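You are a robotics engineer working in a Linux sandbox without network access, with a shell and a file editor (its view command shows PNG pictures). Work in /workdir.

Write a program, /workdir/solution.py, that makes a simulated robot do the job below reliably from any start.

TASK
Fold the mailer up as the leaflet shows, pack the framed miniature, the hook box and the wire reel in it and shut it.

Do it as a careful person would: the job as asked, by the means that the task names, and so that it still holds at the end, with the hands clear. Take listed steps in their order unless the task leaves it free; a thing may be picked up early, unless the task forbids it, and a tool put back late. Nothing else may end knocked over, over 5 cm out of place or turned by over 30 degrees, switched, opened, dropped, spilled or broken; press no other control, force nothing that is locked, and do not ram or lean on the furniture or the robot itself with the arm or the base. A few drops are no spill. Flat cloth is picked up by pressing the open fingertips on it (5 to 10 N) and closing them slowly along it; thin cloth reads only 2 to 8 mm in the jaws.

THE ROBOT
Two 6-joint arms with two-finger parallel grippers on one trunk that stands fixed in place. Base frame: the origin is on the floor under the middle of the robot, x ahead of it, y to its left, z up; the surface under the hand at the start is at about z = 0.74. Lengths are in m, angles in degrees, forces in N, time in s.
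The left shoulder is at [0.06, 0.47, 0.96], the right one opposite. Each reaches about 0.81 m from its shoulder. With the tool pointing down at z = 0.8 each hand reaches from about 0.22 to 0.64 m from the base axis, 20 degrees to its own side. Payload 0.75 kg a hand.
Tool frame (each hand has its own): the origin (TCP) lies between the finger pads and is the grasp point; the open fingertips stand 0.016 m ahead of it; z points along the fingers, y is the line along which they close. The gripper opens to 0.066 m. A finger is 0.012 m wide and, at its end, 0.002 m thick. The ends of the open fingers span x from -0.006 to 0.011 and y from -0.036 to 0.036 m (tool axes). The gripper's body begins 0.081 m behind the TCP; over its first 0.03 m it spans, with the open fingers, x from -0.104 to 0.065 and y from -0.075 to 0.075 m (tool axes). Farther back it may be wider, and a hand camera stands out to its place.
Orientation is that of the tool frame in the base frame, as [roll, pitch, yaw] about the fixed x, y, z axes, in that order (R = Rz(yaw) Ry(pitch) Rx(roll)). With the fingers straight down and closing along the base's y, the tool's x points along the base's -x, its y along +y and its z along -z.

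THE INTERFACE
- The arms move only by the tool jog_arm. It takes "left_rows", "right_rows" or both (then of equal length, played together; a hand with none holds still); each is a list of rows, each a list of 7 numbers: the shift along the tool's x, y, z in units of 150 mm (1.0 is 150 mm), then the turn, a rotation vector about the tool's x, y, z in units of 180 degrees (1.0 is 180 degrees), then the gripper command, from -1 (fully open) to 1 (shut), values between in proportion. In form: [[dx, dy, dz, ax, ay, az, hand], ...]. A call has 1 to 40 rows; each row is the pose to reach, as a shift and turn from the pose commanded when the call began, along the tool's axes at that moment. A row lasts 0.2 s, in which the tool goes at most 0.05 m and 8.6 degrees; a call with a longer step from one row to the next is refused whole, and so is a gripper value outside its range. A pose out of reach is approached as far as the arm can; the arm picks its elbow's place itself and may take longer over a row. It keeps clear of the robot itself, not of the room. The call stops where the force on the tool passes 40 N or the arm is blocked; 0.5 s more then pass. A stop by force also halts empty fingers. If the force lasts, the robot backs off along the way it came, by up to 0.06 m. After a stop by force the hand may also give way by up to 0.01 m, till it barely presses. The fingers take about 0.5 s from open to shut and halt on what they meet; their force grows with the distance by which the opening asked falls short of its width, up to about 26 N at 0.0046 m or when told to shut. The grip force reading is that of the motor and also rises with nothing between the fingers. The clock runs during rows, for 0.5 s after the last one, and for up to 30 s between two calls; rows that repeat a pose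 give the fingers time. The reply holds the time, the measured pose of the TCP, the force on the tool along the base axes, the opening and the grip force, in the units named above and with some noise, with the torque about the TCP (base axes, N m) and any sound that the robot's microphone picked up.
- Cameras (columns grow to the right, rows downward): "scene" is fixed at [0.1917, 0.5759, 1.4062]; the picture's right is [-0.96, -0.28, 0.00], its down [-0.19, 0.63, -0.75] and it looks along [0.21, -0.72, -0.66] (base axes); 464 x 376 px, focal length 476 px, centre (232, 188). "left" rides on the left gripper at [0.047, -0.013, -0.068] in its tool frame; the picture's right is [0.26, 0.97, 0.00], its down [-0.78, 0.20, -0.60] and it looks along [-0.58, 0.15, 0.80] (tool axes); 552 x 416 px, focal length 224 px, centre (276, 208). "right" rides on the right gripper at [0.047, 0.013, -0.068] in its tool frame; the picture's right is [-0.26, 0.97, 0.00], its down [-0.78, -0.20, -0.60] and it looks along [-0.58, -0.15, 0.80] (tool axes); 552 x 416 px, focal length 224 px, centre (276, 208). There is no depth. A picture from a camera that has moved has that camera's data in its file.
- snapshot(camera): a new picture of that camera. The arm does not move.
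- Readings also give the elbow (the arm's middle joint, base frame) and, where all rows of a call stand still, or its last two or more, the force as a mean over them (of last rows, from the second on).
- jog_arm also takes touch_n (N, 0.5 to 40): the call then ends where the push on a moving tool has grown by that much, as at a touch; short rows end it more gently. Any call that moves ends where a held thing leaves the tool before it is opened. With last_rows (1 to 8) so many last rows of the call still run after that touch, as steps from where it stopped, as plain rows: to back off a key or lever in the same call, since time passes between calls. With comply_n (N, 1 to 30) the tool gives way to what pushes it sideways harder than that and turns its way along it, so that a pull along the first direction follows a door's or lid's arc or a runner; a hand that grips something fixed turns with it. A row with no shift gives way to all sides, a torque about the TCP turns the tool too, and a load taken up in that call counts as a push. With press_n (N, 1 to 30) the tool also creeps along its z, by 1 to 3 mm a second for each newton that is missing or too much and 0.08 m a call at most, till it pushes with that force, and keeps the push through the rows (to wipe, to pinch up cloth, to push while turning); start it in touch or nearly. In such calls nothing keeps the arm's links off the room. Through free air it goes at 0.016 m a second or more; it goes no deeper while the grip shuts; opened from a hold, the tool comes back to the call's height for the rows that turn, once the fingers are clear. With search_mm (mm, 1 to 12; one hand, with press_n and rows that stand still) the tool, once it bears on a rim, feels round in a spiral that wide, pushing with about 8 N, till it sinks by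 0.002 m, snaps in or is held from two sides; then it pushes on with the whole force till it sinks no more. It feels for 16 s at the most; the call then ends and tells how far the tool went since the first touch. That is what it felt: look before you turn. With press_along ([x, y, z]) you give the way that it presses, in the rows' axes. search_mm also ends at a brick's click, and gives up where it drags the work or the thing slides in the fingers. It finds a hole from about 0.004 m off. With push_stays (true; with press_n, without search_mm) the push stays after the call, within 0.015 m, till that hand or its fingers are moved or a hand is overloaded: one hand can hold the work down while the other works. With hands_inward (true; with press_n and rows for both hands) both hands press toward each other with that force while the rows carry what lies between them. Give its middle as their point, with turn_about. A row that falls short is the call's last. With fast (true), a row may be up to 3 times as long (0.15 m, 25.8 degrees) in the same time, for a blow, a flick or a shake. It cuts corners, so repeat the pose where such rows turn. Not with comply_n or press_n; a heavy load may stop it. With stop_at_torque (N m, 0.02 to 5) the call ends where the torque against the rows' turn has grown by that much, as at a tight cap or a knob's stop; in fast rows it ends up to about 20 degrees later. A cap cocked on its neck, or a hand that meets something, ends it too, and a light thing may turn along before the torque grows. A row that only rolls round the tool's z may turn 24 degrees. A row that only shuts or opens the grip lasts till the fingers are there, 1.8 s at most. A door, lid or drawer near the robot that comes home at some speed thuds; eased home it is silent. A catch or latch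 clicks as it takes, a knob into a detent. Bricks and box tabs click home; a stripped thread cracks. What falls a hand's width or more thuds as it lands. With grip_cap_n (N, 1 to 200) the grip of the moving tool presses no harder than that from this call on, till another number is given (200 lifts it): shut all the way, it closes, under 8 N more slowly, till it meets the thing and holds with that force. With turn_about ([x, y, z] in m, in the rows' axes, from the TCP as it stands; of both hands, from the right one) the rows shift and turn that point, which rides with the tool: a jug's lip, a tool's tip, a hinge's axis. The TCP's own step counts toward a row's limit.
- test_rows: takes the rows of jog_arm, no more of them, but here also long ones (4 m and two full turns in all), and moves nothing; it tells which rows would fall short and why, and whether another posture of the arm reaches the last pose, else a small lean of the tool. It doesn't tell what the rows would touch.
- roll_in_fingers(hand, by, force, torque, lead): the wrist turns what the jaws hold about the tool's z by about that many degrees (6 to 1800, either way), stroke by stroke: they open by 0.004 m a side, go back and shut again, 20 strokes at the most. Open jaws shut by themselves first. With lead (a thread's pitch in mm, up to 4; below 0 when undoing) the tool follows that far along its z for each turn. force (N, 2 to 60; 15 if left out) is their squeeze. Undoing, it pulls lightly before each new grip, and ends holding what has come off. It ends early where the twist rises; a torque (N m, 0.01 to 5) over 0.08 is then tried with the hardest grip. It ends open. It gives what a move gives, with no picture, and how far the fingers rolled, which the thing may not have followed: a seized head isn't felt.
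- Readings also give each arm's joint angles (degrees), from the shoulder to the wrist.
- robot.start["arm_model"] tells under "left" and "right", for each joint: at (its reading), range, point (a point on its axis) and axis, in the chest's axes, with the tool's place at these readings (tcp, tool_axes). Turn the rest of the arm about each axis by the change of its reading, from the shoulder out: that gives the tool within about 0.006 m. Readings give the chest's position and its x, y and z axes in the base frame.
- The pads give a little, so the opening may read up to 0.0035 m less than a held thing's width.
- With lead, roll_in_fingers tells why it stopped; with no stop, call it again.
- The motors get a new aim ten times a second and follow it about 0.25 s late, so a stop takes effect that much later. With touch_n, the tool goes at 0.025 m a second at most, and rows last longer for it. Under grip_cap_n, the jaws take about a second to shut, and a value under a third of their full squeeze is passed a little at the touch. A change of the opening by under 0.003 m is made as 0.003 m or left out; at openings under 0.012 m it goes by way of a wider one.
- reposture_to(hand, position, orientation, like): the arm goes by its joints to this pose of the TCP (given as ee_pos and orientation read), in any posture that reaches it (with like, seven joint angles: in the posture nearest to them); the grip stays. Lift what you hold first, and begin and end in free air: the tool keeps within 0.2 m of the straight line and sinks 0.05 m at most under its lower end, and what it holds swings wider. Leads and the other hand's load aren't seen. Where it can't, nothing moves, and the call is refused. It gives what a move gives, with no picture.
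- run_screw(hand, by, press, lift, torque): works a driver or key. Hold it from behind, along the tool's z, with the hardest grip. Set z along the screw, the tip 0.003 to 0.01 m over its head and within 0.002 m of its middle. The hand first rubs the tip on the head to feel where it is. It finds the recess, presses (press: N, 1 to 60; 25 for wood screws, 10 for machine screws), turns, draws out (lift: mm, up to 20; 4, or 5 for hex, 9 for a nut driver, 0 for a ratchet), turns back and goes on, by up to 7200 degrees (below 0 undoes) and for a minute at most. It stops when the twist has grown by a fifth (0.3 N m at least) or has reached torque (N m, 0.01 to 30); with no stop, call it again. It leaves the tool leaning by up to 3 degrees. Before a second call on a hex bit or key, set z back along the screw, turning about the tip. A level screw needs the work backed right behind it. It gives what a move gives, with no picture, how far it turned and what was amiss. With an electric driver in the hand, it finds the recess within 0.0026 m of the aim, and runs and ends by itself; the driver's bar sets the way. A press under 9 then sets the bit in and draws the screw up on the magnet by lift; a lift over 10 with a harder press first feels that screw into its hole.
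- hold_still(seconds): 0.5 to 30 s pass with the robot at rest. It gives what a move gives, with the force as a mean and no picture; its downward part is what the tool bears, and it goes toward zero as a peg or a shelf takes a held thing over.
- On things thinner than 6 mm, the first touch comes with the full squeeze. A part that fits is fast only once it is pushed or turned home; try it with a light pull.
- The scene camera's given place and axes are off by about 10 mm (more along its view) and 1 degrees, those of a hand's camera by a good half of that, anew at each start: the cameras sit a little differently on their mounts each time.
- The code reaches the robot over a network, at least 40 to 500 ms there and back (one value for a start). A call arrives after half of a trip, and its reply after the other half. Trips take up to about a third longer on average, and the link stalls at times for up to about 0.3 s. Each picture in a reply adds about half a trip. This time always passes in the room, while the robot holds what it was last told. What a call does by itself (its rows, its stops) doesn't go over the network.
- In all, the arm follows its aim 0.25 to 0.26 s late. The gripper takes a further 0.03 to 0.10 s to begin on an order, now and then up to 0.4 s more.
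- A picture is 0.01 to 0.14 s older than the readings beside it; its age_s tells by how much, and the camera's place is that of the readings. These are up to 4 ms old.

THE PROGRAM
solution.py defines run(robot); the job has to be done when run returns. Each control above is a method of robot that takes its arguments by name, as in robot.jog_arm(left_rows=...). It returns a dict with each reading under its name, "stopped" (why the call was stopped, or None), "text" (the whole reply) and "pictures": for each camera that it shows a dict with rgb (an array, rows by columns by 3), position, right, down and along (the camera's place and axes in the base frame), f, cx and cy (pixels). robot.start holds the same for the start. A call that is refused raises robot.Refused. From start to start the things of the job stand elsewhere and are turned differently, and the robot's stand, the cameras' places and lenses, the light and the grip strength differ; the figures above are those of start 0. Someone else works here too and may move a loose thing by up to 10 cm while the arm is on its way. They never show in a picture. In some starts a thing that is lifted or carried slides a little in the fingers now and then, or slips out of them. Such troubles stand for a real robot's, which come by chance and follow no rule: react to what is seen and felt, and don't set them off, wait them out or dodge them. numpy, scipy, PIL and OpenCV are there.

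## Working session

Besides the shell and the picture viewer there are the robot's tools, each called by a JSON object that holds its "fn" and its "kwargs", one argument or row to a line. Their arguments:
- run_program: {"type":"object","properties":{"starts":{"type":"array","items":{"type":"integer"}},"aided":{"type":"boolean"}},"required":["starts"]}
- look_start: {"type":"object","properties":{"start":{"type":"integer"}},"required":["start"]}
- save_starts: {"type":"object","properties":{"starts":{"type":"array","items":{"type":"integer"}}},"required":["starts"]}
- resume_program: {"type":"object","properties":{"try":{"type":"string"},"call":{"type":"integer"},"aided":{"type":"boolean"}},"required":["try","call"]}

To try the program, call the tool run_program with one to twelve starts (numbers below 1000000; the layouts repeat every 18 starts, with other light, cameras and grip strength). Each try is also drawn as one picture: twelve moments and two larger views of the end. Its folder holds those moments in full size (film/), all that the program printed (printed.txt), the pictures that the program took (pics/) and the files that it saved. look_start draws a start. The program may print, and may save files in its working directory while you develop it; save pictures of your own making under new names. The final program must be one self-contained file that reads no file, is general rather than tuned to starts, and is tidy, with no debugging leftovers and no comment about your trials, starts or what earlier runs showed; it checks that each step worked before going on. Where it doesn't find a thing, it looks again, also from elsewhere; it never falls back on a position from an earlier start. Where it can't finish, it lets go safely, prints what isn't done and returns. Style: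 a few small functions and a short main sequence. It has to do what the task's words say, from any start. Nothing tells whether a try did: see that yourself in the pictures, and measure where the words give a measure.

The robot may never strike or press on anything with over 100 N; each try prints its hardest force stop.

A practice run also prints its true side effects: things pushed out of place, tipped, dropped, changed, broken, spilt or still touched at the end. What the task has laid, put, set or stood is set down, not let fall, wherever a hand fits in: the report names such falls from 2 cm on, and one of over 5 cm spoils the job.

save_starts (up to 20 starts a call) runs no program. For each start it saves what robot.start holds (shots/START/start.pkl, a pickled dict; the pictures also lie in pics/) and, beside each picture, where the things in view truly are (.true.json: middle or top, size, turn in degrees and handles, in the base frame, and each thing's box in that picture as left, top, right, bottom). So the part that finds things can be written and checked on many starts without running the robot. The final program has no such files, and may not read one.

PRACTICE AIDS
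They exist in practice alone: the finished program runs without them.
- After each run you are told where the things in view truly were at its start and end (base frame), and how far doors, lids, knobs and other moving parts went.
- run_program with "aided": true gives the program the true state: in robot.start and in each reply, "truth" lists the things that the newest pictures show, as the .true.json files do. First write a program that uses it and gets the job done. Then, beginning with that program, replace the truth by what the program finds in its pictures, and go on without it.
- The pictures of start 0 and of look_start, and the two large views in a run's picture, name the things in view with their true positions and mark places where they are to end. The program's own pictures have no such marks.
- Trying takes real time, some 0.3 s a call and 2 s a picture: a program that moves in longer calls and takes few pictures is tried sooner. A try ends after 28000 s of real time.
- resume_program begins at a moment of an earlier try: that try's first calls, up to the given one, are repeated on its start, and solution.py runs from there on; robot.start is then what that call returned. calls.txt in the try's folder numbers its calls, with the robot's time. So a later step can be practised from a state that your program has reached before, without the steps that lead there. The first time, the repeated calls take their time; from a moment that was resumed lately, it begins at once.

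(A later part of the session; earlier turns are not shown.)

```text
truly, parts that move: mailer right inner wall turns from 90 (shut) to 0 (open) degrees: 0 at the start, 0 to 0 on the way, 0 at the end; mailer right wall top turns from 90 (shut) to 0 (open) degrees: 0 at the start, 0 to 0 on the way, 0 at the end; mailer left front ear turns from 90 (shut) to 0 (open) degrees: -0 at the start, -0 to -0 on the way, -0 at the end; mailer left outer wall turns from 90 (shut) to 0 (open) degrees: -0 at the start, -0 to -0 on the way, -0 at the end; mailer left wall top turns from 90 (shut) to 0 (open) degrees: 0 at the start, 0 to 0 on the way, 0 at the end; mailer right outer wall turns from 90 (shut) to 0 (open) degrees: -0 at the start, -0 to -0 on the way, -0 at the end; mailer left inner wall turns from 90 (shut) to 0 (open) degrees: 0 at the start, 0 to 0 on the way, 0 at the end; mailer right front ear turns from 90 (shut) to 0 (open) degrees: -0 at the start, -0 to -0 on the way, -0 at the end
Traceback (most recent call last):
  File "solution.py", line 1629, in run
    try: step(job); break
         ~~~~^^^^^
  File "solution.py", line 1329, in survey
    tips[arm] = find_fingertips(own)
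                ~~~~~~~~~~~~~~~^^^^^
  File "solution.py", line 630, in find_fingertips
    grey = cv2.GaussianBlur(np.percentile([view.rgb.mean(2) for view in views], 60, 0).astype('f4'), (0, 0), 0.7)
                            ~~~~~~~~~~~~~^^^^^^^^^^^^^^^^^^^^^^^^^^^^^^^^^^^^^^^^^^^^^
IndexError: index -1 is out of bounds for axis 0 with size 0

start 4: the program ran to its end; ended at 1776 s after 831 calls; force stops 0; side effects: none; picture: runs/059_start4/film.png
truly, at the start (base frame, m): mailer middle [0.361, -0.108, 0.741], turned -70.0 degrees; framed miniature middle [0.476, 0.288, 0.748], turned 160.0 degrees; mailer inside top [0.365, -0.106, 0.743], turned -70.0 degrees; hook box middle [0.583, -0.372, 0.748], turned 49.0 degrees; wire reel middle [0.451, -0.389, 0.748], turned 88.0 degrees; mailer right inner wall middle [0.432, -0.299, 0.741], turned to 0.0 degrees (shut 90.0, open 0.0); mailer right front ear middle [0.325, -0.253, 0.741], turned to -0.0 degrees (shut 90.0, open 0.0); mailer right wall top middle [0.42, -0.267, 0.741], turned to 0.0 degrees (shut 90.0, open 0.0); mailer right outer wall middle [0.408, -0.234, 0.741], turned to -0.0 degrees (shut 90.0, open 0.0); mailer left wall top middle [0.302, 0.052, 0.741], turned to 0.0 degrees (shut 90.0, open 0.0); mailer left outer wall middle [0.314, 0.019, 0.741], turned to -0.0 degrees (shut 90.0, open 0.0); mailer left inner wall middle [0.29, 0.084, 0.741], turned to 0.0 degrees (shut 90.0, open 0.0); mailer left front ear middle [0.239, -0.021, 0.741], turned to -0.0 degrees (shut 90.0, open 0.0); mailer right back ear middle [0.483, -0.194, 0.741], turned to 0.0 degrees (shut 90.0, open 0.0); mailer left back ear middle [0.397, 0.038, 0.741], turned to 0.0 degrees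 (shut 90.0, open 0.0); mailer front wall middle [0.281, -0.137, 0.741], turned to -0.0 degrees (shut 90.0, open 0.0)
truly, at the end (base frame, m): mailer middle [0.375, -0.012, 0.741], turned -92.0 degrees; framed miniature middle [0.376, 0.021, 0.751], turned -3.0 degrees; mailer inside top [0.379, -0.012, 0.743], turned -92.0 degrees; hook box middle [0.406, -0.052, 0.751], turned 87.0 degrees; wire reel middle [0.36, -0.053, 0.751], turned 108.0 degrees; mailer right lid wing middle [0.408, -0.125, 0.856], turned to 29.3 degrees (shut 90.0, open 0.0); mailer left lid wing middle [0.404, 0.074, 0.854], turned to 102.1 degrees (shut 90.0, open 0.0); mailer left wall top middle [0.378, 0.088, 0.805], turned to 77.2 degrees (shut 90.0, open 0.0); mailer right wall top middle [0.371, -0.112, 0.805], turned to 84.7 degrees (shut 90.0, open 0.0); mailer right front ear middle [0.341, -0.111, 0.772], turned to 89.5 degrees (shut 90.0, open 0.0); mailer left outer wall middle [0.379, 0.092, 0.773], turned to 89.7 degrees (shut 90.0, open 0.0); mailer left inner wall middle [0.378, 0.085, 0.775], turned to 102.0 degrees (shut 90.0, open 0.0); mailer right outer wall middle [0.371, -0.115, 0.773], turned to 89.6 degrees (shut 90.0, open 0.0); mailer right inner wall middle [0.371, -0.108, 0.774], turned to 94.6 degrees (shut 90.0, open 0.0); mailer left back ear middle [0.409, 0.087, 0.772], turned to 89.5 degrees (shut 90.0, open 0.0); mailer tuck flap middle [0.393, -0.012, 0.922], turned to 55.0 degrees (shut 90.0, open 0.0)
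truly, parts that move: mailer right inner wall turns from 90 (shut) to 0 (open) degrees: 0 at the start, 0 to 108.2 on the way, 94.6 at the end; mailer right front ear turns from 90 (shut) to 0 (open) degrees: -0 at the start, -19.8 to 152.3 on the way, 89.5 at the end; mailer right wall top turns from 90 (shut) to 0 (open) degrees: 0 at the start, 0 to 93.5 on the way, 84.7 at the end; mailer right outer wall turns from 90 (shut) to 0 (open) degrees: -0 at the start, -0.1 to 90.4 on the way, 89.6 at the end; mailer left wall top turns from 90 (shut) to 0 (open) degrees: 0 at the start, -0.1 to 80.6 on the way, 77.2 at the end; mailer left outer wall turns from 90 (shut) to 0 (open) degrees: -0 at the start, -0.1 to 90.4 on the way, 89.7 at the end; mailer left inner wall turns from 90 (shut) to 0 (open) degrees: 0 at the start, -0.1 to 111.1 on the way, 102 at the end; mailer left front ear turns from 90 (shut) to 0 (open) degrees: -0 at the start, -19.8 to 149.4 on the way, 89.5 at the end
9 TROUBLE the left wing panel is not bent far enough
9 TROUBLE the left wing panel is not bent far enough
9 TROUBLE the left wing panel is not bent far enough

start 5: the program ran to its end; ended at 1254 s after 641 calls; force stops 0; side effects: none; picture: runs/059_start5/film.png
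truly, at the start (base frame, m): mailer middle [0.289, -0.073, 0.741], turned -79.0 degrees; framed miniature middle [0.417, 0.254, 0.748], turned -23.0 degrees; mailer inside top [0.293, -0.072, 0.743], turned -79.0 degrees; hook box middle [0.593, -0.318, 0.748], turned -97.0 degrees; wire reel middle [0.441, -0.28, 0.748], turned 117.0 degrees; mailer left back ear middle [0.347, 0.065, 0.741], turned to 0.0 degrees (shut 90.0, open 0.0); mailer left outer wall middle [0.263, 0.059, 0.741], turned to -0.0 degrees (shut 90.0, open 0.0); mailer left lid wing middle [0.433, 0.073, 0.741], turned to 0.0 degrees (shut 90.0, open 0.0); mailer left wall top middle [0.256, 0.093, 0.741], turned to 0.0 degrees (shut 90.0, open 0.0); mailer back wall middle [0.373, -0.056, 0.741], turned to -0.0 degrees (shut 90.0, open 0.0); mailer left inner wall middle [0.249, 0.127, 0.741], turned to 0.0 degrees (shut 90.0, open 0.0); mailer lid middle [0.456, -0.04, 0.741], turned to -0.0 degrees (shut 90.0, open 0.0); mailer left front ear middle [0.182, 0.031, 0.741], turned to -0.0 degrees (shut 90.0, open 0.0); mailer right back ear middle [0.396, -0.178, 0.741], turned to 0.0 degrees (shut 90.0, open 0.0); mailer right wall top middle [0.323, -0.24, 0.741], turned to 0.0 degrees (shut 90.0, open 0.0); mailer right inner wall middle [0.33, -0.273, 0.741], turned to 0.0 degrees (shut 90.0, open 0.0)
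truly, at the end (base frame, m): mailer middle [0.386, -0.01, 0.741], turned -90.0 degrees; framed miniature middle [0.382, 0.025, 0.751], turned -178.0 degrees; mailer inside top [0.39, -0.01, 0.743], turned -90.0 degrees; hook box middle [0.418, -0.046, 0.751], turned -90.0 degrees; wire reel middle [0.369, -0.049, 0.751], turned 114.0 degrees; mailer right wall top middle [0.387, -0.11, 0.805], turned to 80.6 degrees (shut 90.0, open 0.0); mailer left wall top middle [0.386, 0.09, 0.805], turned to 85.1 degrees (shut 90.0, open 0.0); mailer right outer wall middle [0.387, -0.113, 0.773], turned to 89.6 degrees (shut 90.0, open 0.0); mailer left outer wall middle [0.386, 0.094, 0.773], turned to 89.6 degrees (shut 90.0, open 0.0); mailer right inner wall middle [0.387, -0.106, 0.775], turned to 98.6 degrees (shut 90.0, open 0.0); mailer right lid wing middle [0.388, -0.1, 0.779], turned to 94.3 degrees (shut 90.0, open 0.0); mailer left lid wing middle [0.387, 0.08, 0.779], turned to 93.9 degrees (shut 90.0, open 0.0); mailer left inner wall middle [0.386, 0.086, 0.774], turned to 94.3 degrees (shut 90.0, open 0.0); mailer right back ear middle [0.417, -0.11, 0.771], turned to 89.5 degrees (shut 90.0, open 0.0); mailer lid middle [0.387, -0.01, 0.802], turned to 91.4 degrees (shut 90.0, open 0.0); mailer front wall middle [0.332, -0.01, 0.773], turned to 89.3 degrees (shut 90.0, open 0.0)
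truly, parts that move: mailer left back ear turns from 90 (shut) to 0 (open) degrees: 0 at the start, 0 to 156.7 on the way, 89.5 at the end; mailer left outer wall turns from 90 (shut) to 0 (open) degrees: -0 at the start, -0 to 90.6 on the way, 89.6 at the end; mailer left lid wing turns from 90 (shut) to 0 (open) degrees: 0 at the start, 0 to 159.6 on the way, 93.9 at the end; mailer left wall top turns from 90 (shut) to 0 (open) degrees: 0 at the start, 0 to 89.4 on the way, 85.1 at the end; mailer back wall turns from 90 (shut) to 0 (open) degrees: -0 at the start, -0 to 92.5 on the way, 91 at the end; mailer left inner wall turns from 90 (shut) to 0 (open) degrees: 0 at the start, 0 to 108.9 on the way, 94.3 at the end; mailer lid turns from 90 (shut) to 0 (open) degrees: -0 at the start, -18 to 91.4 on the way, 91.4 at the end; mailer left front ear turns from 90 (shut) to 0 (open) degrees: -0 at the start, -16.6 to 153.2 on the way, 89.5 at the end

start 7: the program ran to its end; ended at 1419 s after 645 calls; force stops 0; side effects: none; picture: runs/059_start7/film.png
truly, at the start (base frame, m): mailer middle [0.305, -0.096, 0.741], turned -71.0 degrees; framed miniature middle [0.447, 0.354, 0.748], turned -100.0 degrees; mailer inside top [0.309, -0.095, 0.743], turned -71.0 degrees; hook box middle [0.393, -0.401, 0.748], turned 93.0 degrees; wire reel middle [0.541, -0.293, 0.748], turned 27.0 degrees; mailer right inner wall middle [0.371, -0.289, 0.741], turned to 0.0 degrees (shut 90.0, open 0.0); mailer left outer wall middle [0.261, 0.032, 0.741], turned to -0.0 degrees (shut 90.0, open 0.0); mailer left wall top middle [0.25, 0.065, 0.741], turned to 0.0 degrees (shut 90.0, open 0.0); mailer left back ear middle [0.345, 0.048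, 0.741], turned to 0.0 degrees (shut 90.0, open 0.0); mailer right wall top middle [0.36, -0.257, 0.741], turned to 0.0 degrees (shut 90.0, open 0.0); mailer left inner wall middle [0.239, 0.097, 0.741], turned to 0.0 degrees (shut 90.0, open 0.0); mailer right outer wall middle [0.348, -0.224, 0.741], turned to -0.0 degrees (shut 90.0, open 0.0); mailer right back ear middle [0.424, -0.186, 0.741], turned to 0.0 degrees (shut 90.0, open 0.0); mailer left lid wing middle [0.428, 0.068, 0.741], turned to 0.0 degrees (shut 90.0, open 0.0); mailer back wall middle [0.386, -0.068, 0.741], turned to -0.0 degrees (shut 90.0, open 0.0); mailer right front ear middle [0.265, -0.24, 0.741], turned to -0.0 degrees (shut 90.0, open 0.0)
truly, at the end (base frame, m): mailer middle [0.379, -0.015, 0.741], turned -90.0 degrees; framed miniature middle [0.378, 0.021, 0.751], turned 180.0 degrees; mailer inside top [0.383, -0.015, 0.743], turned -90.0 degrees; hook box middle [0.41, -0.049, 0.751], turned -91.0 degrees; wire reel middle [0.361, -0.056, 0.751], turned 35.0 degrees; mailer right wall top middle [0.379, -0.115, 0.805], turned to 81.0 degrees (shut 90.0, open 0.0); mailer left wall top middle [0.379, 0.085, 0.805], turned to 81.8 degrees (shut 90.0, open 0.0); mailer right outer wall middle [0.379, -0.118, 0.773], turned to 89.6 degrees (shut 90.0, open 0.0); mailer left outer wall middle [0.379, 0.089, 0.773], turned to 89.6 degrees (shut 90.0, open 0.0); mailer right inner wall middle [0.379, -0.111, 0.775], turned to 98.3 degrees (shut 90.0, open 0.0); mailer right lid wing middle [0.38, -0.103, 0.78], turned to 100.6 degrees (shut 90.0, open 0.0); mailer left inner wall middle [0.379, 0.081, 0.775], turned to 97.4 degrees (shut 90.0, open 0.0); mailer left lid wing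 middle [0.38, 0.073, 0.779], turned to 98.9 degrees (shut 90.0, open 0.0); mailer lid middle [0.38, -0.015, 0.802], turned to 91.3 degrees (shut 90.0, open 0.0); mailer front wall middle [0.325, -0.015, 0.773], turned to 89.3 degrees (shut 90.0, open 0.0); mailer tuck flap middle [0.328, -0.015, 0.772], turned to 88.2 degrees (shut 90.0, open 0.0)
truly, parts that move: mailer right inner wall turns from 90 (shut) to 0 (open) degrees: 0 at the start, 0 to 106.8 on the way, 98.3 at the end; mailer left outer wall turns from 90 (shut) to 0 (open) degrees: -0 at the start, -0.1 to 90.6 on the way, 89.6 at the end; mailer left wall top turns from 90 (shut) to 0 (open) degrees: 0 at the start, 0 to 88.9 on the way, 81.8 at the end; mailer left back ear turns from 90 (shut) to 0 (open) degrees: 0 at the start, 0 to 156.4 on the way, 89.5 at the end; mailer right wall top turns from 90 (shut) to 0 (open) degrees: 0 at the start, -0.1 to 90.7 on the way, 81 at the end; mailer left inner wall turns from 90 (shut) to 0 (open) degrees: 0 at the start, 0 to 110.7 on the way, 97.4 at the end; mailer right outer wall turns from 90 (shut) to 0 (open) degrees: -0 at the start, -0.1 to 90.5 on the way, 89.6 at the end; mailer right back ear turns from 90 (shut) to 0 (open) degrees: 0 at the start, 0 to 156 on the way, 89.5 at the end

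start 10: the program ran to its end; ended at 1463 s after 683 calls; force stops 0; side effects: none; picture: runs/059_start10/film.png
truly, at the start (base frame, m): mailer middle [0.311, -0.074, 0.741], turned -112.0 degrees; framed miniature middle [0.548, 0.225, 0.748], turned -102.0 degrees; mailer inside top [0.315, -0.076, 0.743], turned -112.0 degrees; hook box middle [0.452, -0.336, 0.748], turned -164.0 degrees; wire reel middle [0.354, -0.363, 0.748], turned -69.0 degrees; mailer right lid wing middle [0.426, -0.244, 0.741], turned to 0.0 degrees (shut 90.0, open 0.0); mailer left outer wall middle [0.361, 0.051, 0.741], turned to -0.0 degrees (shut 90.0, open 0.0); mailer left wall top middle [0.374, 0.083, 0.741], turned to 0.0 degrees (shut 90.0, open 0.0); mailer left inner wall middle [0.387, 0.115, 0.741], turned to 0.0 degrees (shut 90.0, open 0.0); mailer left front ear middle [0.279, 0.072, 0.741], turned to -0.0 degrees (shut 90.0, open 0.0); mailer left back ear middle [0.435, 0.01, 0.741], turned to 0.0 degrees (shut 90.0, open 0.0); mailer right back ear middle [0.343, -0.22, 0.741], turned to 0.0 degrees (shut 90.0, open 0.0); mailer front wall middle [0.232, -0.043, 0.741], turned to -0.0 degrees (shut 90.0, open 0.0); mailer tuck flap middle [0.543, -0.167, 0.741], turned to -0.0 degrees (shut 90.0, open 0.0); mailer lid middle [0.469, -0.137, 0.741], turned to -0.0 degrees (shut 90.0, open 0.0); mailer back wall middle [0.391, -0.106, 0.741], turned to -0.0 degrees (shut 90.0, open 0.0)
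truly, at the end (base frame, m): mailer middle [0.382, -0.015, 0.741], turned -91.0 degrees; framed miniature middle [0.389, 0.02, 0.751], turned -1.0 degrees; mailer inside top [0.386, -0.015, 0.743], turned -91.0 degrees; hook box middle [0.414, -0.051, 0.751], turned -92.0 degrees; wire reel middle [0.366, -0.053, 0.751], turned -60.0 degrees; mailer right wall top middle [0.38, -0.115, 0.805], turned to 82.8 degrees (shut 90.0, open 0.0); mailer left wall top middle [0.384, 0.085, 0.805], turned to 81.5 degrees (shut 90.0, open 0.0); mailer right outer wall middle [0.38, -0.118, 0.773], turned to 89.6 degrees (shut 90.0, open 0.0); mailer left outer wall middle [0.384, 0.089, 0.773], turned to 89.6 degrees (shut 90.0, open 0.0); mailer right inner wall middle [0.381, -0.111, 0.774], turned to 96.5 degrees (shut 90.0, open 0.0); mailer left inner wall middle [0.384, 0.081, 0.775], turned to 97.8 degrees (shut 90.0, open 0.0); mailer right lid wing middle [0.382, -0.103, 0.78], turned to 100.6 degrees (shut 90.0, open 0.0); mailer left lid wing middle [0.385, 0.072, 0.78], turned to 102.2 degrees (shut 90.0, open 0.0); mailer lid middle [0.383, -0.015, 0.802], turned to 91.3 degrees (shut 90.0, open 0.0); mailer front wall middle [0.328, -0.014, 0.773], turned to 89.3 degrees (shut 90.0, open 0.0); mailer tuck flap middle [0.331, -0.014, 0.772], turned to 88.3 degrees (shut 90.0, open 0.0)
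truly, parts that move: mailer right lid wing turns from 90 (shut) to 0 (open) degrees: 0 at the start, 0 to 170.4 on the way, 100.6 at the end; mailer left outer wall turns from 90 (shut) to 0 (open) degrees: -0 at the start, -0.1 to 91 on the way, 89.6 at the end; mailer left wall top turns from 90 (shut) to 0 (open) degrees: 0 at the start, -0.1 to 90.9 on the way, 81.5 at the end; mailer left inner wall turns from 90 (shut) to 0 (open) degrees: 0 at the start, -0.1 to 109.6 on the way, 97.8 at the end; mailer left front ear turns from 90 (shut) to 0 (open) degrees: -0 at the start, -14.3 to 150.2 on the way, 89.5 at the end; mailer left back ear turns from 90 (shut) to 0 (open) degrees: 0 at the start, 0 to 155.6 on the way, 89.5 at the end; mailer right back ear turns from 90 (shut) to 0 (open) degrees: 0 at the start, 0 to 156.2 on the way, 89.5 at the end; mailer front wall turns from 90 (shut) to 0 (open) degrees: -0 at the start, -0 to 141.8 on the way, 89.3 at the end
the fingers came down on the framed miniature

start 11: the program ran to its end; ended at 1845 s after 856 calls; force stops 0; side effects: none; picture: runs/059_start11/film.png
truly, at the start (base frame, m): mailer middle [0.376, 0.04, 0.741], turned -100.0 degrees; framed miniature middle [0.559, 0.278, 0.748], turned -90.0 degrees; mailer inside top [0.38, 0.039, 0.743], turned -100.0 degrees; hook box middle [0.418, -0.303, 0.748], turned 45.0 degrees; wire reel middle [0.321, -0.324, 0.748], turned -10.0 degrees; mailer left front ear middle [0.315, 0.176, 0.741], turned to -0.0 degrees (shut 90.0, open 0.0); mailer front wall middle [0.292, 0.055, 0.741], turned to 0.0 degrees (shut 90.0, open 0.0); mailer left outer wall middle [0.4, 0.173, 0.741], turned to -0.0 degrees (shut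 90.0, open 0.0); mailer left wall top middle [0.406, 0.207, 0.741], turned to 0.0 degrees (shut 90.0, open 0.0); mailer right inner wall middle [0.341, -0.161, 0.741], turned to 0.0 degrees (shut 90.0, open 0.0); mailer left inner wall middle [0.412, 0.241, 0.741], turned to 0.0 degrees (shut 90.0, open 0.0); mailer right wall top middle [0.347, -0.127, 0.741], turned to 0.0 degrees (shut 90.0, open 0.0); mailer left back ear middle [0.481, 0.147, 0.741], turned to 0.0 degrees (shut 90.0, open 0.0); mailer back wall middle [0.461, 0.025, 0.741], turned to -0.0 degrees (shut 90.0, open 0.0); mailer right back ear middle [0.438, -0.096, 0.741], turned to 0.0 degrees (shut 90.0, open 0.0); mailer right outer wall middle [0.353, -0.093, 0.741], turned to -0.0 degrees (shut 90.0, open 0.0)
truly, at the end (base frame, m): mailer left lid wing middle [0.35, 0.02, 0.819], turned to -37.7 degrees (shut 90.0, open 0.0); mailer right wall top middle [0.33, -0.189, 0.805], turned to 79.7 degrees (shut 90.0, open 0.0); mailer left wall top middle [0.348, 0.01, 0.805], turned to 84.3 degrees (shut 90.0, open 0.0); mailer right outer wall middle [0.33, -0.193, 0.773], turned to 89.6 degrees (shut 90.0, open 0.0); mailer right lid wing middle [0.332, -0.177, 0.782], turned to 100.3 degrees (shut 90.0, open 0.0); mailer right inner wall middle [0.33, -0.186, 0.775], turned to 99.6 degrees (shut 90.0, open 0.0); mailer left outer wall middle [0.349, 0.014, 0.773], turned to 89.6 degrees (shut 90.0, open 0.0); mailer lid middle [0.34, -0.09, 0.805], turned to 89.1 degrees (shut 90.0, open 0.0); mailer tuck flap middle [0.288, -0.085, 0.777], turned to 90.5 degrees (shut 90.0, open 0.0); mailer front wall middle [0.285, -0.085, 0.773], turned to 89.3 degrees (shut 90.0, open 0.0); mailer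 back wall middle [0.393, -0.094, 0.773], turned to 90.8 degrees (shut 90.0, open 0.0)
truly, parts that move: mailer left front ear turns from 90 (shut) to 0 (open) degrees: -0 at the start, -17.4 to 157.4 on the way, 89.5 at the end; mailer front wall turns from 90 (shut) to 0 (open) degrees: 0 at the start, 0 to 142.8 on the way, 89.3 at the end; mailer left outer wall turns from 90 (shut) to 0 (open) degrees: -0 at the start, -0 to 90.7 on the way, 89.6 at the end; mailer left wall top turns from 90 (shut) to 0 (open) degrees: 0 at the start, 0 to 91 on the way, 84.3 at the end; mailer right inner wall turns from 90 (shut) to 0 (open) degrees: 0 at the start, -0.1 to 105.2 on the way, 99.6 at the end; mailer left inner wall turns from 90 (shut) to 0 (open) degrees: 0 at the start, -0.1 to 107.9 on the way, 95 at the end; mailer right wall top turns from 90 (shut) to 0 (open) degrees: 0 at the start, -0.1 to 86.3 on the way, 79.7 at the end; mailer left back ear turns from 90 (shut) to 0 (open) degrees: 0 at the start, 0 to 155.5 on the way, 89.5 at the end
the hook box is not in the fingers
10 TROUBLE the lid panel is not bent far enough
the right arm does not reach
the right arm does not reach
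10 TROUBLE the lid panel is not bent far enough
the right arm does not reach
the right arm does not reach
the right arm does not reach
10 TROUBLE the lid panel is not bent far enough

start 12: the program ran to its end; ended at 1357 s after 664 calls; force stops 0; side effects: none; picture: runs/059_start12/film.png
truly, at the start (base frame, m): mailer middle [0.364, 0.034, 0.741], turned -95.0 degrees; framed miniature middle [0.494, 0.285, 0.748], turned -132.0 degrees; mailer inside top [0.368, 0.033, 0.743], turned -95.0 degrees; hook box middle [0.426, -0.427, 0.748], turned 130.0 degrees; wire reel middle [0.395, -0.274, 0.748], turned -78.0 degrees; mailer left outer wall middle [0.376, 0.168, 0.741], turned to -0.0 degrees (shut 90.0, open 0.0); mailer left front ear middle [0.292, 0.165, 0.741], turned to -0.0 degrees (shut 90.0, open 0.0); mailer front wall middle [0.279, 0.042, 0.741], turned to 0.0 degrees (shut 90.0, open 0.0); mailer left wall top middle [0.38, 0.203, 0.741], turned to 0.0 degrees (shut 90.0, open 0.0); mailer right inner wall middle [0.345, -0.17, 0.741], turned to 0.0 degrees (shut 90.0, open 0.0); mailer left back ear middle [0.459, 0.149, 0.741], turned to 0.0 degrees (shut 90.0, open 0.0); mailer back wall middle [0.449, 0.026, 0.741], turned to -0.0 degrees (shut 90.0, open 0.0); mailer left inner wall middle [0.383, 0.237, 0.741], turned to 0.0 degrees (shut 90.0, open 0.0); mailer right wall top middle [0.348, -0.135, 0.741], turned to 0.0 degrees (shut 90.0, open 0.0); mailer right back ear middle [0.436, -0.097, 0.741], turned to 0.0 degrees (shut 90.0, open 0.0); mailer right outer wall middle [0.351, -0.101, 0.741], turned to -0.0 degrees (shut 90.0, open 0.0)
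truly, at the end (base frame, m): mailer middle [0.368, -0.015, 0.741], turned -89.0 degrees; framed miniature middle [0.372, 0.019, 0.751], turned 180.0 degrees; mailer inside top [0.372, -0.015, 0.743], turned -89.0 degrees; hook box middle [0.401, -0.05, 0.751], turned -90.0 degrees; wire reel middle [0.353, -0.053, 0.751], turned -66.0 degrees; mailer right wall top middle [0.37, -0.115, 0.805], turned to 82.6 degrees (shut 90.0, open 0.0); mailer left wall top middle [0.367, 0.085, 0.805], turned to 79.4 degrees (shut 90.0, open 0.0); mailer right outer wall middle [0.37, -0.118, 0.773], turned to 89.6 degrees (shut 90.0, open 0.0); mailer left outer wall middle [0.367, 0.089, 0.773], turned to 89.7 degrees (shut 90.0, open 0.0); mailer right inner wall middle [0.369, -0.111, 0.774], turned to 96.7 degrees (shut 90.0, open 0.0); mailer left inner wall middle [0.367, 0.082, 0.775], turned to 99.9 degrees (shut 90.0, open 0.0); mailer right lid wing middle [0.371, -0.102, 0.78], turned to 100.6 degrees (shut 90.0, open 0.0); mailer left lid wing middle [0.368, 0.073, 0.78], turned to 100.1 degrees (shut 90.0, open 0.0); mailer lid middle [0.369, -0.015, 0.802], turned to 91.3 degrees (shut 90.0, open 0.0); mailer front wall middle [0.314, -0.015, 0.773], turned to 89.3 degrees (shut 90.0, open 0.0); mailer tuck flap middle [0.317, -0.015, 0.772], turned to 88.3 degrees (shut 90.0, open 0.0)
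truly, parts that move: mailer left outer wall turns from 90 (shut) to 0 (open) degrees: -0 at the start, -0.1 to 90.5 on the way, 89.7 at the end; mailer left front ear turns from 90 (shut) to 0 (open) degrees: -0 at the start, -13.2 to 152.6 on the way, 89.5 at the end; mailer front wall turns from 90 (shut) to 0 (open) degrees: 0 at the start, 0 to 141.3 on the way, 89.3 at the end; mailer left wall top turns from 90 (shut) to 0 (open) degrees: 0 at the start, 0 to 87.2 on the way, 79.4 at the end; mailer right inner wall turns from 90 (shut) to 0 (open) degrees: 0 at the start, -0.1 to 109.4 on the way, 96.7 at the end; mailer left back ear turns from 90 (shut) to 0 (open) degrees: 0 at the start, 0 to 152.1 on the way, 89.5 at the end; mailer back wall turns from 90 (shut) to 0 (open) degrees: -0 at the start, -0 to 92.5 on the way, 91 at the end; mailer left inner wall turns from 90 (shut) to 0 (open) degrees: 0 at the start, 0 to 110.2 on the way, 99.9 at the end

start 14: the program ran to its end; ended at 1926 s after 877 calls; force stops 0; side effects: none; picture: runs/059_start14/film.png
truly, at the start (base frame, m): mailer middle [0.412, -0.097, 0.741], turned -129.0 degrees; framed miniature middle [0.705, 0.265, 0.748], turned 75.0 degrees; mailer inside top [0.415, -0.099, 0.743], turned -129.0 degrees; hook box middle [0.404, -0.448, 0.748], turned 110.0 degrees; wire reel middle [0.568, -0.389, 0.748], turned 67.0 degrees; mailer front wall middle [0.346, -0.043, 0.741], turned to 0.0 degrees (shut 90.0, open 0.0); mailer left front ear middle [0.424, 0.053, 0.741], turned to -0.0 degrees (shut 90.0, open 0.0); mailer left outer wall middle [0.496, 0.009, 0.741], turned to -0.0 degrees (shut 90.0, open 0.0); mailer right back ear middle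 [0.401, -0.246, 0.741], turned to 0.0 degrees (shut 90.0, open 0.0); mailer left wall top middle [0.518, 0.036, 0.741], turned to 0.0 degrees (shut 90.0, open 0.0); mailer right inner wall middle [0.285, -0.256, 0.741], turned to 0.0 degrees (shut 90.0, open 0.0); mailer right wall top middle [0.306, -0.229, 0.741], turned to 0.0 degrees (shut 90.0, open 0.0); mailer right front ear middle [0.269, -0.141, 0.741], turned to -0.0 degrees (shut 90.0, open 0.0); mailer right lid wing middle [0.473, -0.292, 0.741], turned to 0.0 degrees (shut 90.0, open 0.0); mailer right outer wall middle [0.328, -0.202, 0.741], turned to -0.0 degrees (shut 90.0, open 0.0); mailer left inner wall middle [0.54, 0.063, 0.741], turned to 0.0 degrees (shut 90.0, open 0.0)
truly, at the end (base frame, m): mailer left lid wing middle [0.368, 0.014, 0.819], turned to -39.0 degrees (shut 90.0, open 0.0); mailer right wall top middle [0.348, -0.195, 0.805], turned to 81.0 degrees (shut 90.0, open 0.0); mailer left wall top middle [0.367, 0.004, 0.805], turned to 81.8 degrees (shut 90.0, open 0.0); mailer right outer wall middle [0.347, -0.199, 0.773], turned to 89.6 degrees (shut 90.0, open 0.0); mailer right lid wing middle [0.349, -0.183, 0.782], turned to 100.3 degrees (shut 90.0, open 0.0); mailer right inner wall middle [0.348, -0.192, 0.775], turned to 98.3 degrees (shut 90.0, open 0.0); mailer left outer wall middle [0.367, 0.007, 0.773], turned to 89.6 degrees (shut 90.0, open 0.0); mailer lid middle [0.358, -0.096, 0.805], turned to 88.9 degrees (shut 90.0, open 0.0); mailer tuck flap middle [0.306, -0.091, 0.777], turned to 90.7 degrees (shut 90.0, open 0.0); mailer front wall middle [0.303, -0.091, 0.773], turned to 89.4 degrees (shut 90.0, open 0.0); mailer back wall middle [0.41, -0.101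, 0.773], turned to 90.9 degrees (shut 90.0, open 0.0)
truly, parts that move: mailer front wall turns from 90 (shut) to 0 (open) degrees: 0 at the start, 0 to 141.8 on the way, 89.4 at the end; mailer left front ear turns from 90 (shut) to 0 (open) degrees: -0 at the start, -14.3 to 152.3 on the way, 89.5 at the end; mailer left outer wall turns from 90 (shut) to 0 (open) degrees: -0 at the start, -0.1 to 90.3 on the way, 89.6 at the end; mailer right back ear turns from 90 (shut) to 0 (open) degrees: 0 at the start, 0 to 161.3 on the way, 89.5 at the end; mailer left wall top turns from 90 (shut) to 0 (open) degrees: 0 at the start, -0.1 to 88.9 on the way, 81.8 at the end; mailer right inner wall turns from 90 (shut) to 0 (open) degrees: 0 at the start, -0.1 to 110 on the way, 98.3 at the end; mailer right wall top turns from 90 (shut) to 0 (open) degrees: 0 at the start, -0.1 to 95.2 on the way, 81 at the end; mailer right front ear turns from 90 (shut) to 0 (open) degrees: -0 at the start, -14.3 to 151.5 on the way, 89.5 at the end
the right arm does not reach
10 TROUBLE the lid panel is not bent far enough
the right arm does not reach
the right arm does not reach
the right arm does not reach
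10 TROUBLE the lid panel is not bent far enough
the right arm does not reach
the right arm does not reach
the right arm does not reach
10 TROUBLE the lid panel is not bent far enough

start 16: the program ran to its end; ended at 1447 s after 670 calls; force stops 0; side effects: none; picture: runs/059_start16/film.png
truly, at the start (base frame, m): mailer middle [0.339, -0.097, 0.741], turned -80.0 degrees; framed miniature middle [0.595, 0.259, 0.748], turned -6.0 degrees; mailer inside top [0.343, -0.096, 0.743], turned -80.0 degrees; hook box middle [0.519, -0.293, 0.748], turned 111.0 degrees; wire reel middle [0.62, -0.37, 0.748], turned -152.0 degrees; mailer right inner wall middle [0.375, -0.298, 0.741], turned to 0.0 degrees (shut 90.0, open 0.0); mailer right wall top middle [0.369, -0.264, 0.741], turned to 0.0 degrees (shut 90.0, open 0.0); mailer right back ear middle [0.444, -0.204, 0.741], turned to 0.0 degrees (shut 90.0, open 0.0); mailer right outer wall middle [0.363, -0.23, 0.741], turned to -0.0 degrees (shut 90.0, open 0.0); mailer right lid wing middle [0.526, -0.181, 0.741], turned to 0.0 degrees (shut 90.0, open 0.0); mailer left outer wall middle [0.315, 0.036, 0.741], turned to -0.0 degrees (shut 90.0, open 0.0); mailer left wall top middle [0.309, 0.07, 0.741], turned to 0.0 degrees (shut 90.0, open 0.0); mailer left back ear middle [0.4, 0.04, 0.741], turned to 0.0 degrees (shut 90.0, open 0.0); mailer left inner wall middle [0.303, 0.104, 0.741], turned to 0.0 degrees (shut 90.0, open 0.0); mailer right front ear middle [0.278, -0.234, 0.741], turned to -0.0 degrees (shut 90.0, open 0.0); mailer left front ear middle [0.235, 0.01, 0.741], turned to -0.0 degrees (shut 90.0, open 0.0)
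truly, at the end (base frame, m): mailer middle [0.375, -0.018, 0.741], turned -90.0 degrees; framed miniature middle [0.379, 0.017, 0.751], turned -1.0 degrees; mailer inside top [0.379, -0.018, 0.743], turned -90.0 degrees; hook box middle [0.407, -0.055, 0.751], turned -90.0 degrees; wire reel middle [0.36, -0.059, 0.751], turned -143.0 degrees; mailer left wall top middle [0.376, 0.082, 0.805], turned to 81.2 degrees (shut 90.0, open 0.0); mailer right wall top middle [0.374, -0.119, 0.805], turned to 77.8 degrees (shut 90.0, open 0.0); mailer left outer wall middle [0.376, 0.085, 0.773], turned to 89.6 degrees (shut 90.0, open 0.0); mailer right outer wall middle [0.374, -0.122, 0.773], turned to 89.7 degrees (shut 90.0, open 0.0); mailer left inner wall middle [0.376, 0.078, 0.775], turned to 98.1 degrees (shut 90.0, open 0.0); mailer left lid wing middle [0.377, 0.07, 0.779], turned to 97.8 degrees (shut 90.0, open 0.0); mailer right inner wall middle [0.374, -0.115, 0.775], turned to 101.4 degrees (shut 90.0, open 0.0); mailer right lid wing middle [0.376, -0.106, 0.78], turned to 101.1 degrees (shut 90.0, open 0.0); mailer lid middle [0.375, -0.018, 0.802], turned to 91.3 degrees (shut 90.0, open 0.0); mailer front wall middle [0.321, -0.018, 0.773], turned to 89.3 degrees (shut 90.0, open 0.0); mailer tuck flap middle [0.324, -0.018, 0.772], turned to 88.3 degrees (shut 90.0, open 0.0)
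truly, parts that move: mailer right inner wall turns from 90 (shut) to 0 (open) degrees: 0 at the start, 0 to 110.1 on the way, 101.4 at the end; mailer right wall top turns from 90 (shut) to 0 (open) degrees: 0 at the start, -0.1 to 82.6 on the way, 77.8 at the end; mailer right back ear turns from 90 (shut) to 0 (open) degrees: 0 at the start, 0 to 152.6 on the way, 89.5 at the end; mailer right outer wall turns from 90 (shut) to 0 (open) degrees: -0 at the start, -0.1 to 90.4 on the way, 89.7 at the end; mailer right lid wing turns from 90 (shut) to 0 (open) degrees: 0 at the start, 0 to 171.2 on the way, 101.1 at the end; mailer left outer wall turns from 90 (shut) to 0 (open) degrees: -0 at the start, -0.1 to 90.5 on the way, 89.6 at the end; mailer left wall top turns from 90 (shut) to 0 (open) degrees: 0 at the start, 0 to 84.8 on the way, 81.2 at the end; mailer left back ear turns from 90 (shut) to 0 (open) degrees: 0 at the start, 0 to 155.2 on the way, 89.5 at the end

start 17: the program ran to its end; ended at 1090 s after 560 calls; force stops 0; side effects: none; picture: runs/059_start17/film.png
truly, at the start (base frame, m): mailer middle [0.344, -0.122, 0.741], turned -89.0 degrees; framed miniature middle [0.445, 0.293, 0.748], turned 122.0 degrees; mailer inside top [0.348, -0.122, 0.743], turned -89.0 degrees; hook box middle [0.68, -0.395, 0.748], turned -20.0 degrees; wire reel middle [0.645, -0.297, 0.748], turned -63.0 degrees; mailer right inner wall middle [0.346, -0.326, 0.741], turned to 0.0 degrees (shut 90.0, open 0.0); mailer right wall top middle [0.346, -0.292, 0.741], turned to 0.0 degrees (shut 90.0, open 0.0); mailer left wall top middle [0.343, 0.048, 0.741], turned to 0.0 degrees (shut 90.0, open 0.0); mailer right outer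 wall middle [0.345, -0.257, 0.741], turned to -0.0 degrees (shut 90.0, open 0.0); mailer left outer wall middle [0.343, 0.013, 0.741], turned to -0.0 degrees (shut 90.0, open 0.0); mailer left inner wall middle [0.342, 0.082, 0.741], turned to 0.0 degrees (shut 90.0, open 0.0); mailer right back ear middle [0.429, -0.245, 0.741], turned to 0.0 degrees (shut 90.0, open 0.0); mailer left back ear middle [0.427, 0.002, 0.741], turned to 0.0 degrees (shut 90.0, open 0.0); mailer left front ear middle [0.259, 0.001, 0.741], turned to -0.0 degrees (shut 90.0, open 0.0); mailer right lid wing middle [0.515, -0.236, 0.741], turned to 0.0 degrees (shut 90.0, open 0.0); mailer left lid wing middle [0.513, -0.005, 0.741], turned to 0.0 degrees (shut 90.0, open 0.0)
truly, at the end (base frame, m): mailer middle [0.377, -0.01, 0.778], turned -103.0 degrees; framed miniature middle [0.445, 0.293, 0.748], turned 122.0 degrees; mailer inside top [0.381, -0.011, 0.776], turned -103.0 degrees; hook box middle [0.68, -0.395, 0.748], turned -20.0 degrees; wire reel middle [0.645, -0.297, 0.748], turned -63.0 degrees; mailer right inner wall middle [0.342, -0.208, 0.789], turned to 22.8 degrees (shut 90.0, open 0.0); mailer left front ear middle [0.394, 0.091, 0.829], turned to 84.6 degrees (shut 90.0, open 0.0); mailer right front ear middle [0.35, -0.107, 0.829], turned to 88.0 degrees (shut 90.0, open 0.0); mailer left wall top middle [0.442, 0.121, 0.816], turned to 45.2 degrees (shut 90.0, open 0.0); mailer right wall top middle [0.34, -0.176, 0.779], turned to 2.3 degrees (shut 90.0, open 0.0); mailer left inner wall middle [0.444, 0.09, 0.826], turned to 66.0 degrees (shut 90.0, open 0.0); mailer left outer wall middle [0.42, 0.107, 0.796], turned to 50.9 degrees (shut 90.0, open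 0.0); mailer right outer wall middle [0.347, -0.142, 0.778], turned to 0.5 degrees (shut 90.0, open 0.0); mailer front wall middle [0.352, -0.004, 0.841], turned to 75.9 degrees (shut 90.0, open 0.0); mailer right back ear middle [0.423, -0.126, 0.766], turned to 82.0 degrees (shut 90.0, open 0.0); mailer left back ear middle [0.467, 0.072, 0.765], turned to 89.5 degrees (shut 90.0, open 0.0)
truly, parts that move: mailer right inner wall turns from 90 (shut) to 0 (open) degrees: 0 at the start, 0 to 49.2 on the way, 22.8 at the end; mailer right wall top turns from 90 (shut) to 0 (open) degrees: 0 at the start, 0 to 11.9 on the way, 2.3 at the end; mailer left wall top turns from 90 (shut) to 0 (open) degrees: 0 at the start, 0 to 82.3 on the way, 45.2 at the end; mailer right outer wall turns from 90 (shut) to 0 (open) degrees: -0 at the start, -0.1 to 1.6 on the way, 0.5 at the end; mailer left outer wall turns from 90 (shut) to 0 (open) degrees: -0 at the start, -0 to 90.7 on the way, 50.9 at the end; mailer left inner wall turns from 90 (shut) to 0 (open) degrees: 0 at the start, 0 to 113.5 on the way, 66 at the end; mailer right back ear turns from 90 (shut) to 0 (open) degrees: 0 at the start, 0 to 153.3 on the way, 82 at the end; mailer left back ear turns from 90 (shut) to 0 (open) degrees: 0 at the start, 0 to 159.4 on the way, 89.5 at the end
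the left arm does not reach
the left arm does not reach
6 TROUBLE the left outer wall panel is not bent far enough
6 TROUBLE the mailer is not in sight
6 TROUBLE the mailer is not in sight
```

```bash
cd /workdir && ls && wc -l src/*.py && cat build.sh && cat lg.sh res.sh
```

```text
an1.py
an2.py
an3.py
an4.py
an5.py
an6.py
an7.py
build.sh
cal.pkl
cal.py
calib0.py
calib1.py
calib2.py
calib3.py
chk.py
clr.py
clr2.py
dry.py
e1.py
e10.py
e11.py
e12.py
e13.py
e14.py
e15.py
e16.py
e17.py
e18.py
e19.py
e2.py
e20.py
e21.py
e3.py
e4.py
e5.py
e6.py
e7.py
e8.py
e9.py
ed.py
fake.py
feas.py
kin.py
lg.sh
lib0.py
lib1.py
lib2.py
lk.py
mk.sh
model.py
mont.py
off.py
ops.py
pics
plot.py
res.sh
runs
shots
solution.py
src
src_058
st.py
start0
t1.py
t2.py
t3.py
t4.py
t5.py
t6.py
t7.py
t8.py
t9.py
th.py
tips.py
v
vis.py
x1.py
  118 src/dev.py
  357 src/p1.py
  415 src/p2.py
  378 src/p3.py
  371 src/p4.py
   45 src/stub.py
 1684 total
#!/bin/bash
cat src/p1.py src/p2.py src/p3.py src/p4.py "$@" > solution.py
#!/bin/bash
# lg.sh RUN FROM [TO]: log without the parking moves
sed -n "/===== $2/,/===== ${3:-99}/p" runs/$1/log.txt | grep -vE "^[0-9]+ t[0-9]+ [a-z_]+/park/(go|travel|settle)( [LR]\[[^ ]*\] e[^ ]* F[^ ]* w[0-9]+)? *$" | grep -vE "draw_back/(go|jaws) [LR][^ ]* e[^ ]* F[^ ]* w[0-9]+ *$" | grep -vE "/travel [LR][^ ]* e\[-?[0-3],-?[0-3],-?[0-3]\] F[^ ]* w[0-9]+ *$" | sed -E 's/^([0-9]+) t[0-9]+ ([a-z_<>]+\/)?/\1 /' | cut -c1-${W:-170}
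#!/bin/bash
# res.sh RUN STAGE [LAST] [override.py]: build solution.py for a resume; prints the call number
python3 - "$@" <<'P'
import sys,pickle
run,k=sys.argv[1:3]; b=open(f'/workdir/runs/{run}/stage{k}.pkl','rb').read()
import zlib,base64
o=f"import zlib\nRESUME=zlib.decompress(base64.b64decode({base64.b64encode(zlib.compress(b))!r}))\nLAST={sys.argv[3] if len(sys.argv)>3 else 99}\n"
if len(sys.argv)>4: o+=open(sys.argv[4]).read()
open('/workdir/v/res.py','w').write(o); print('call',pickle.loads(b)[0])
P
./build.sh src/dev.py v/res.py
```

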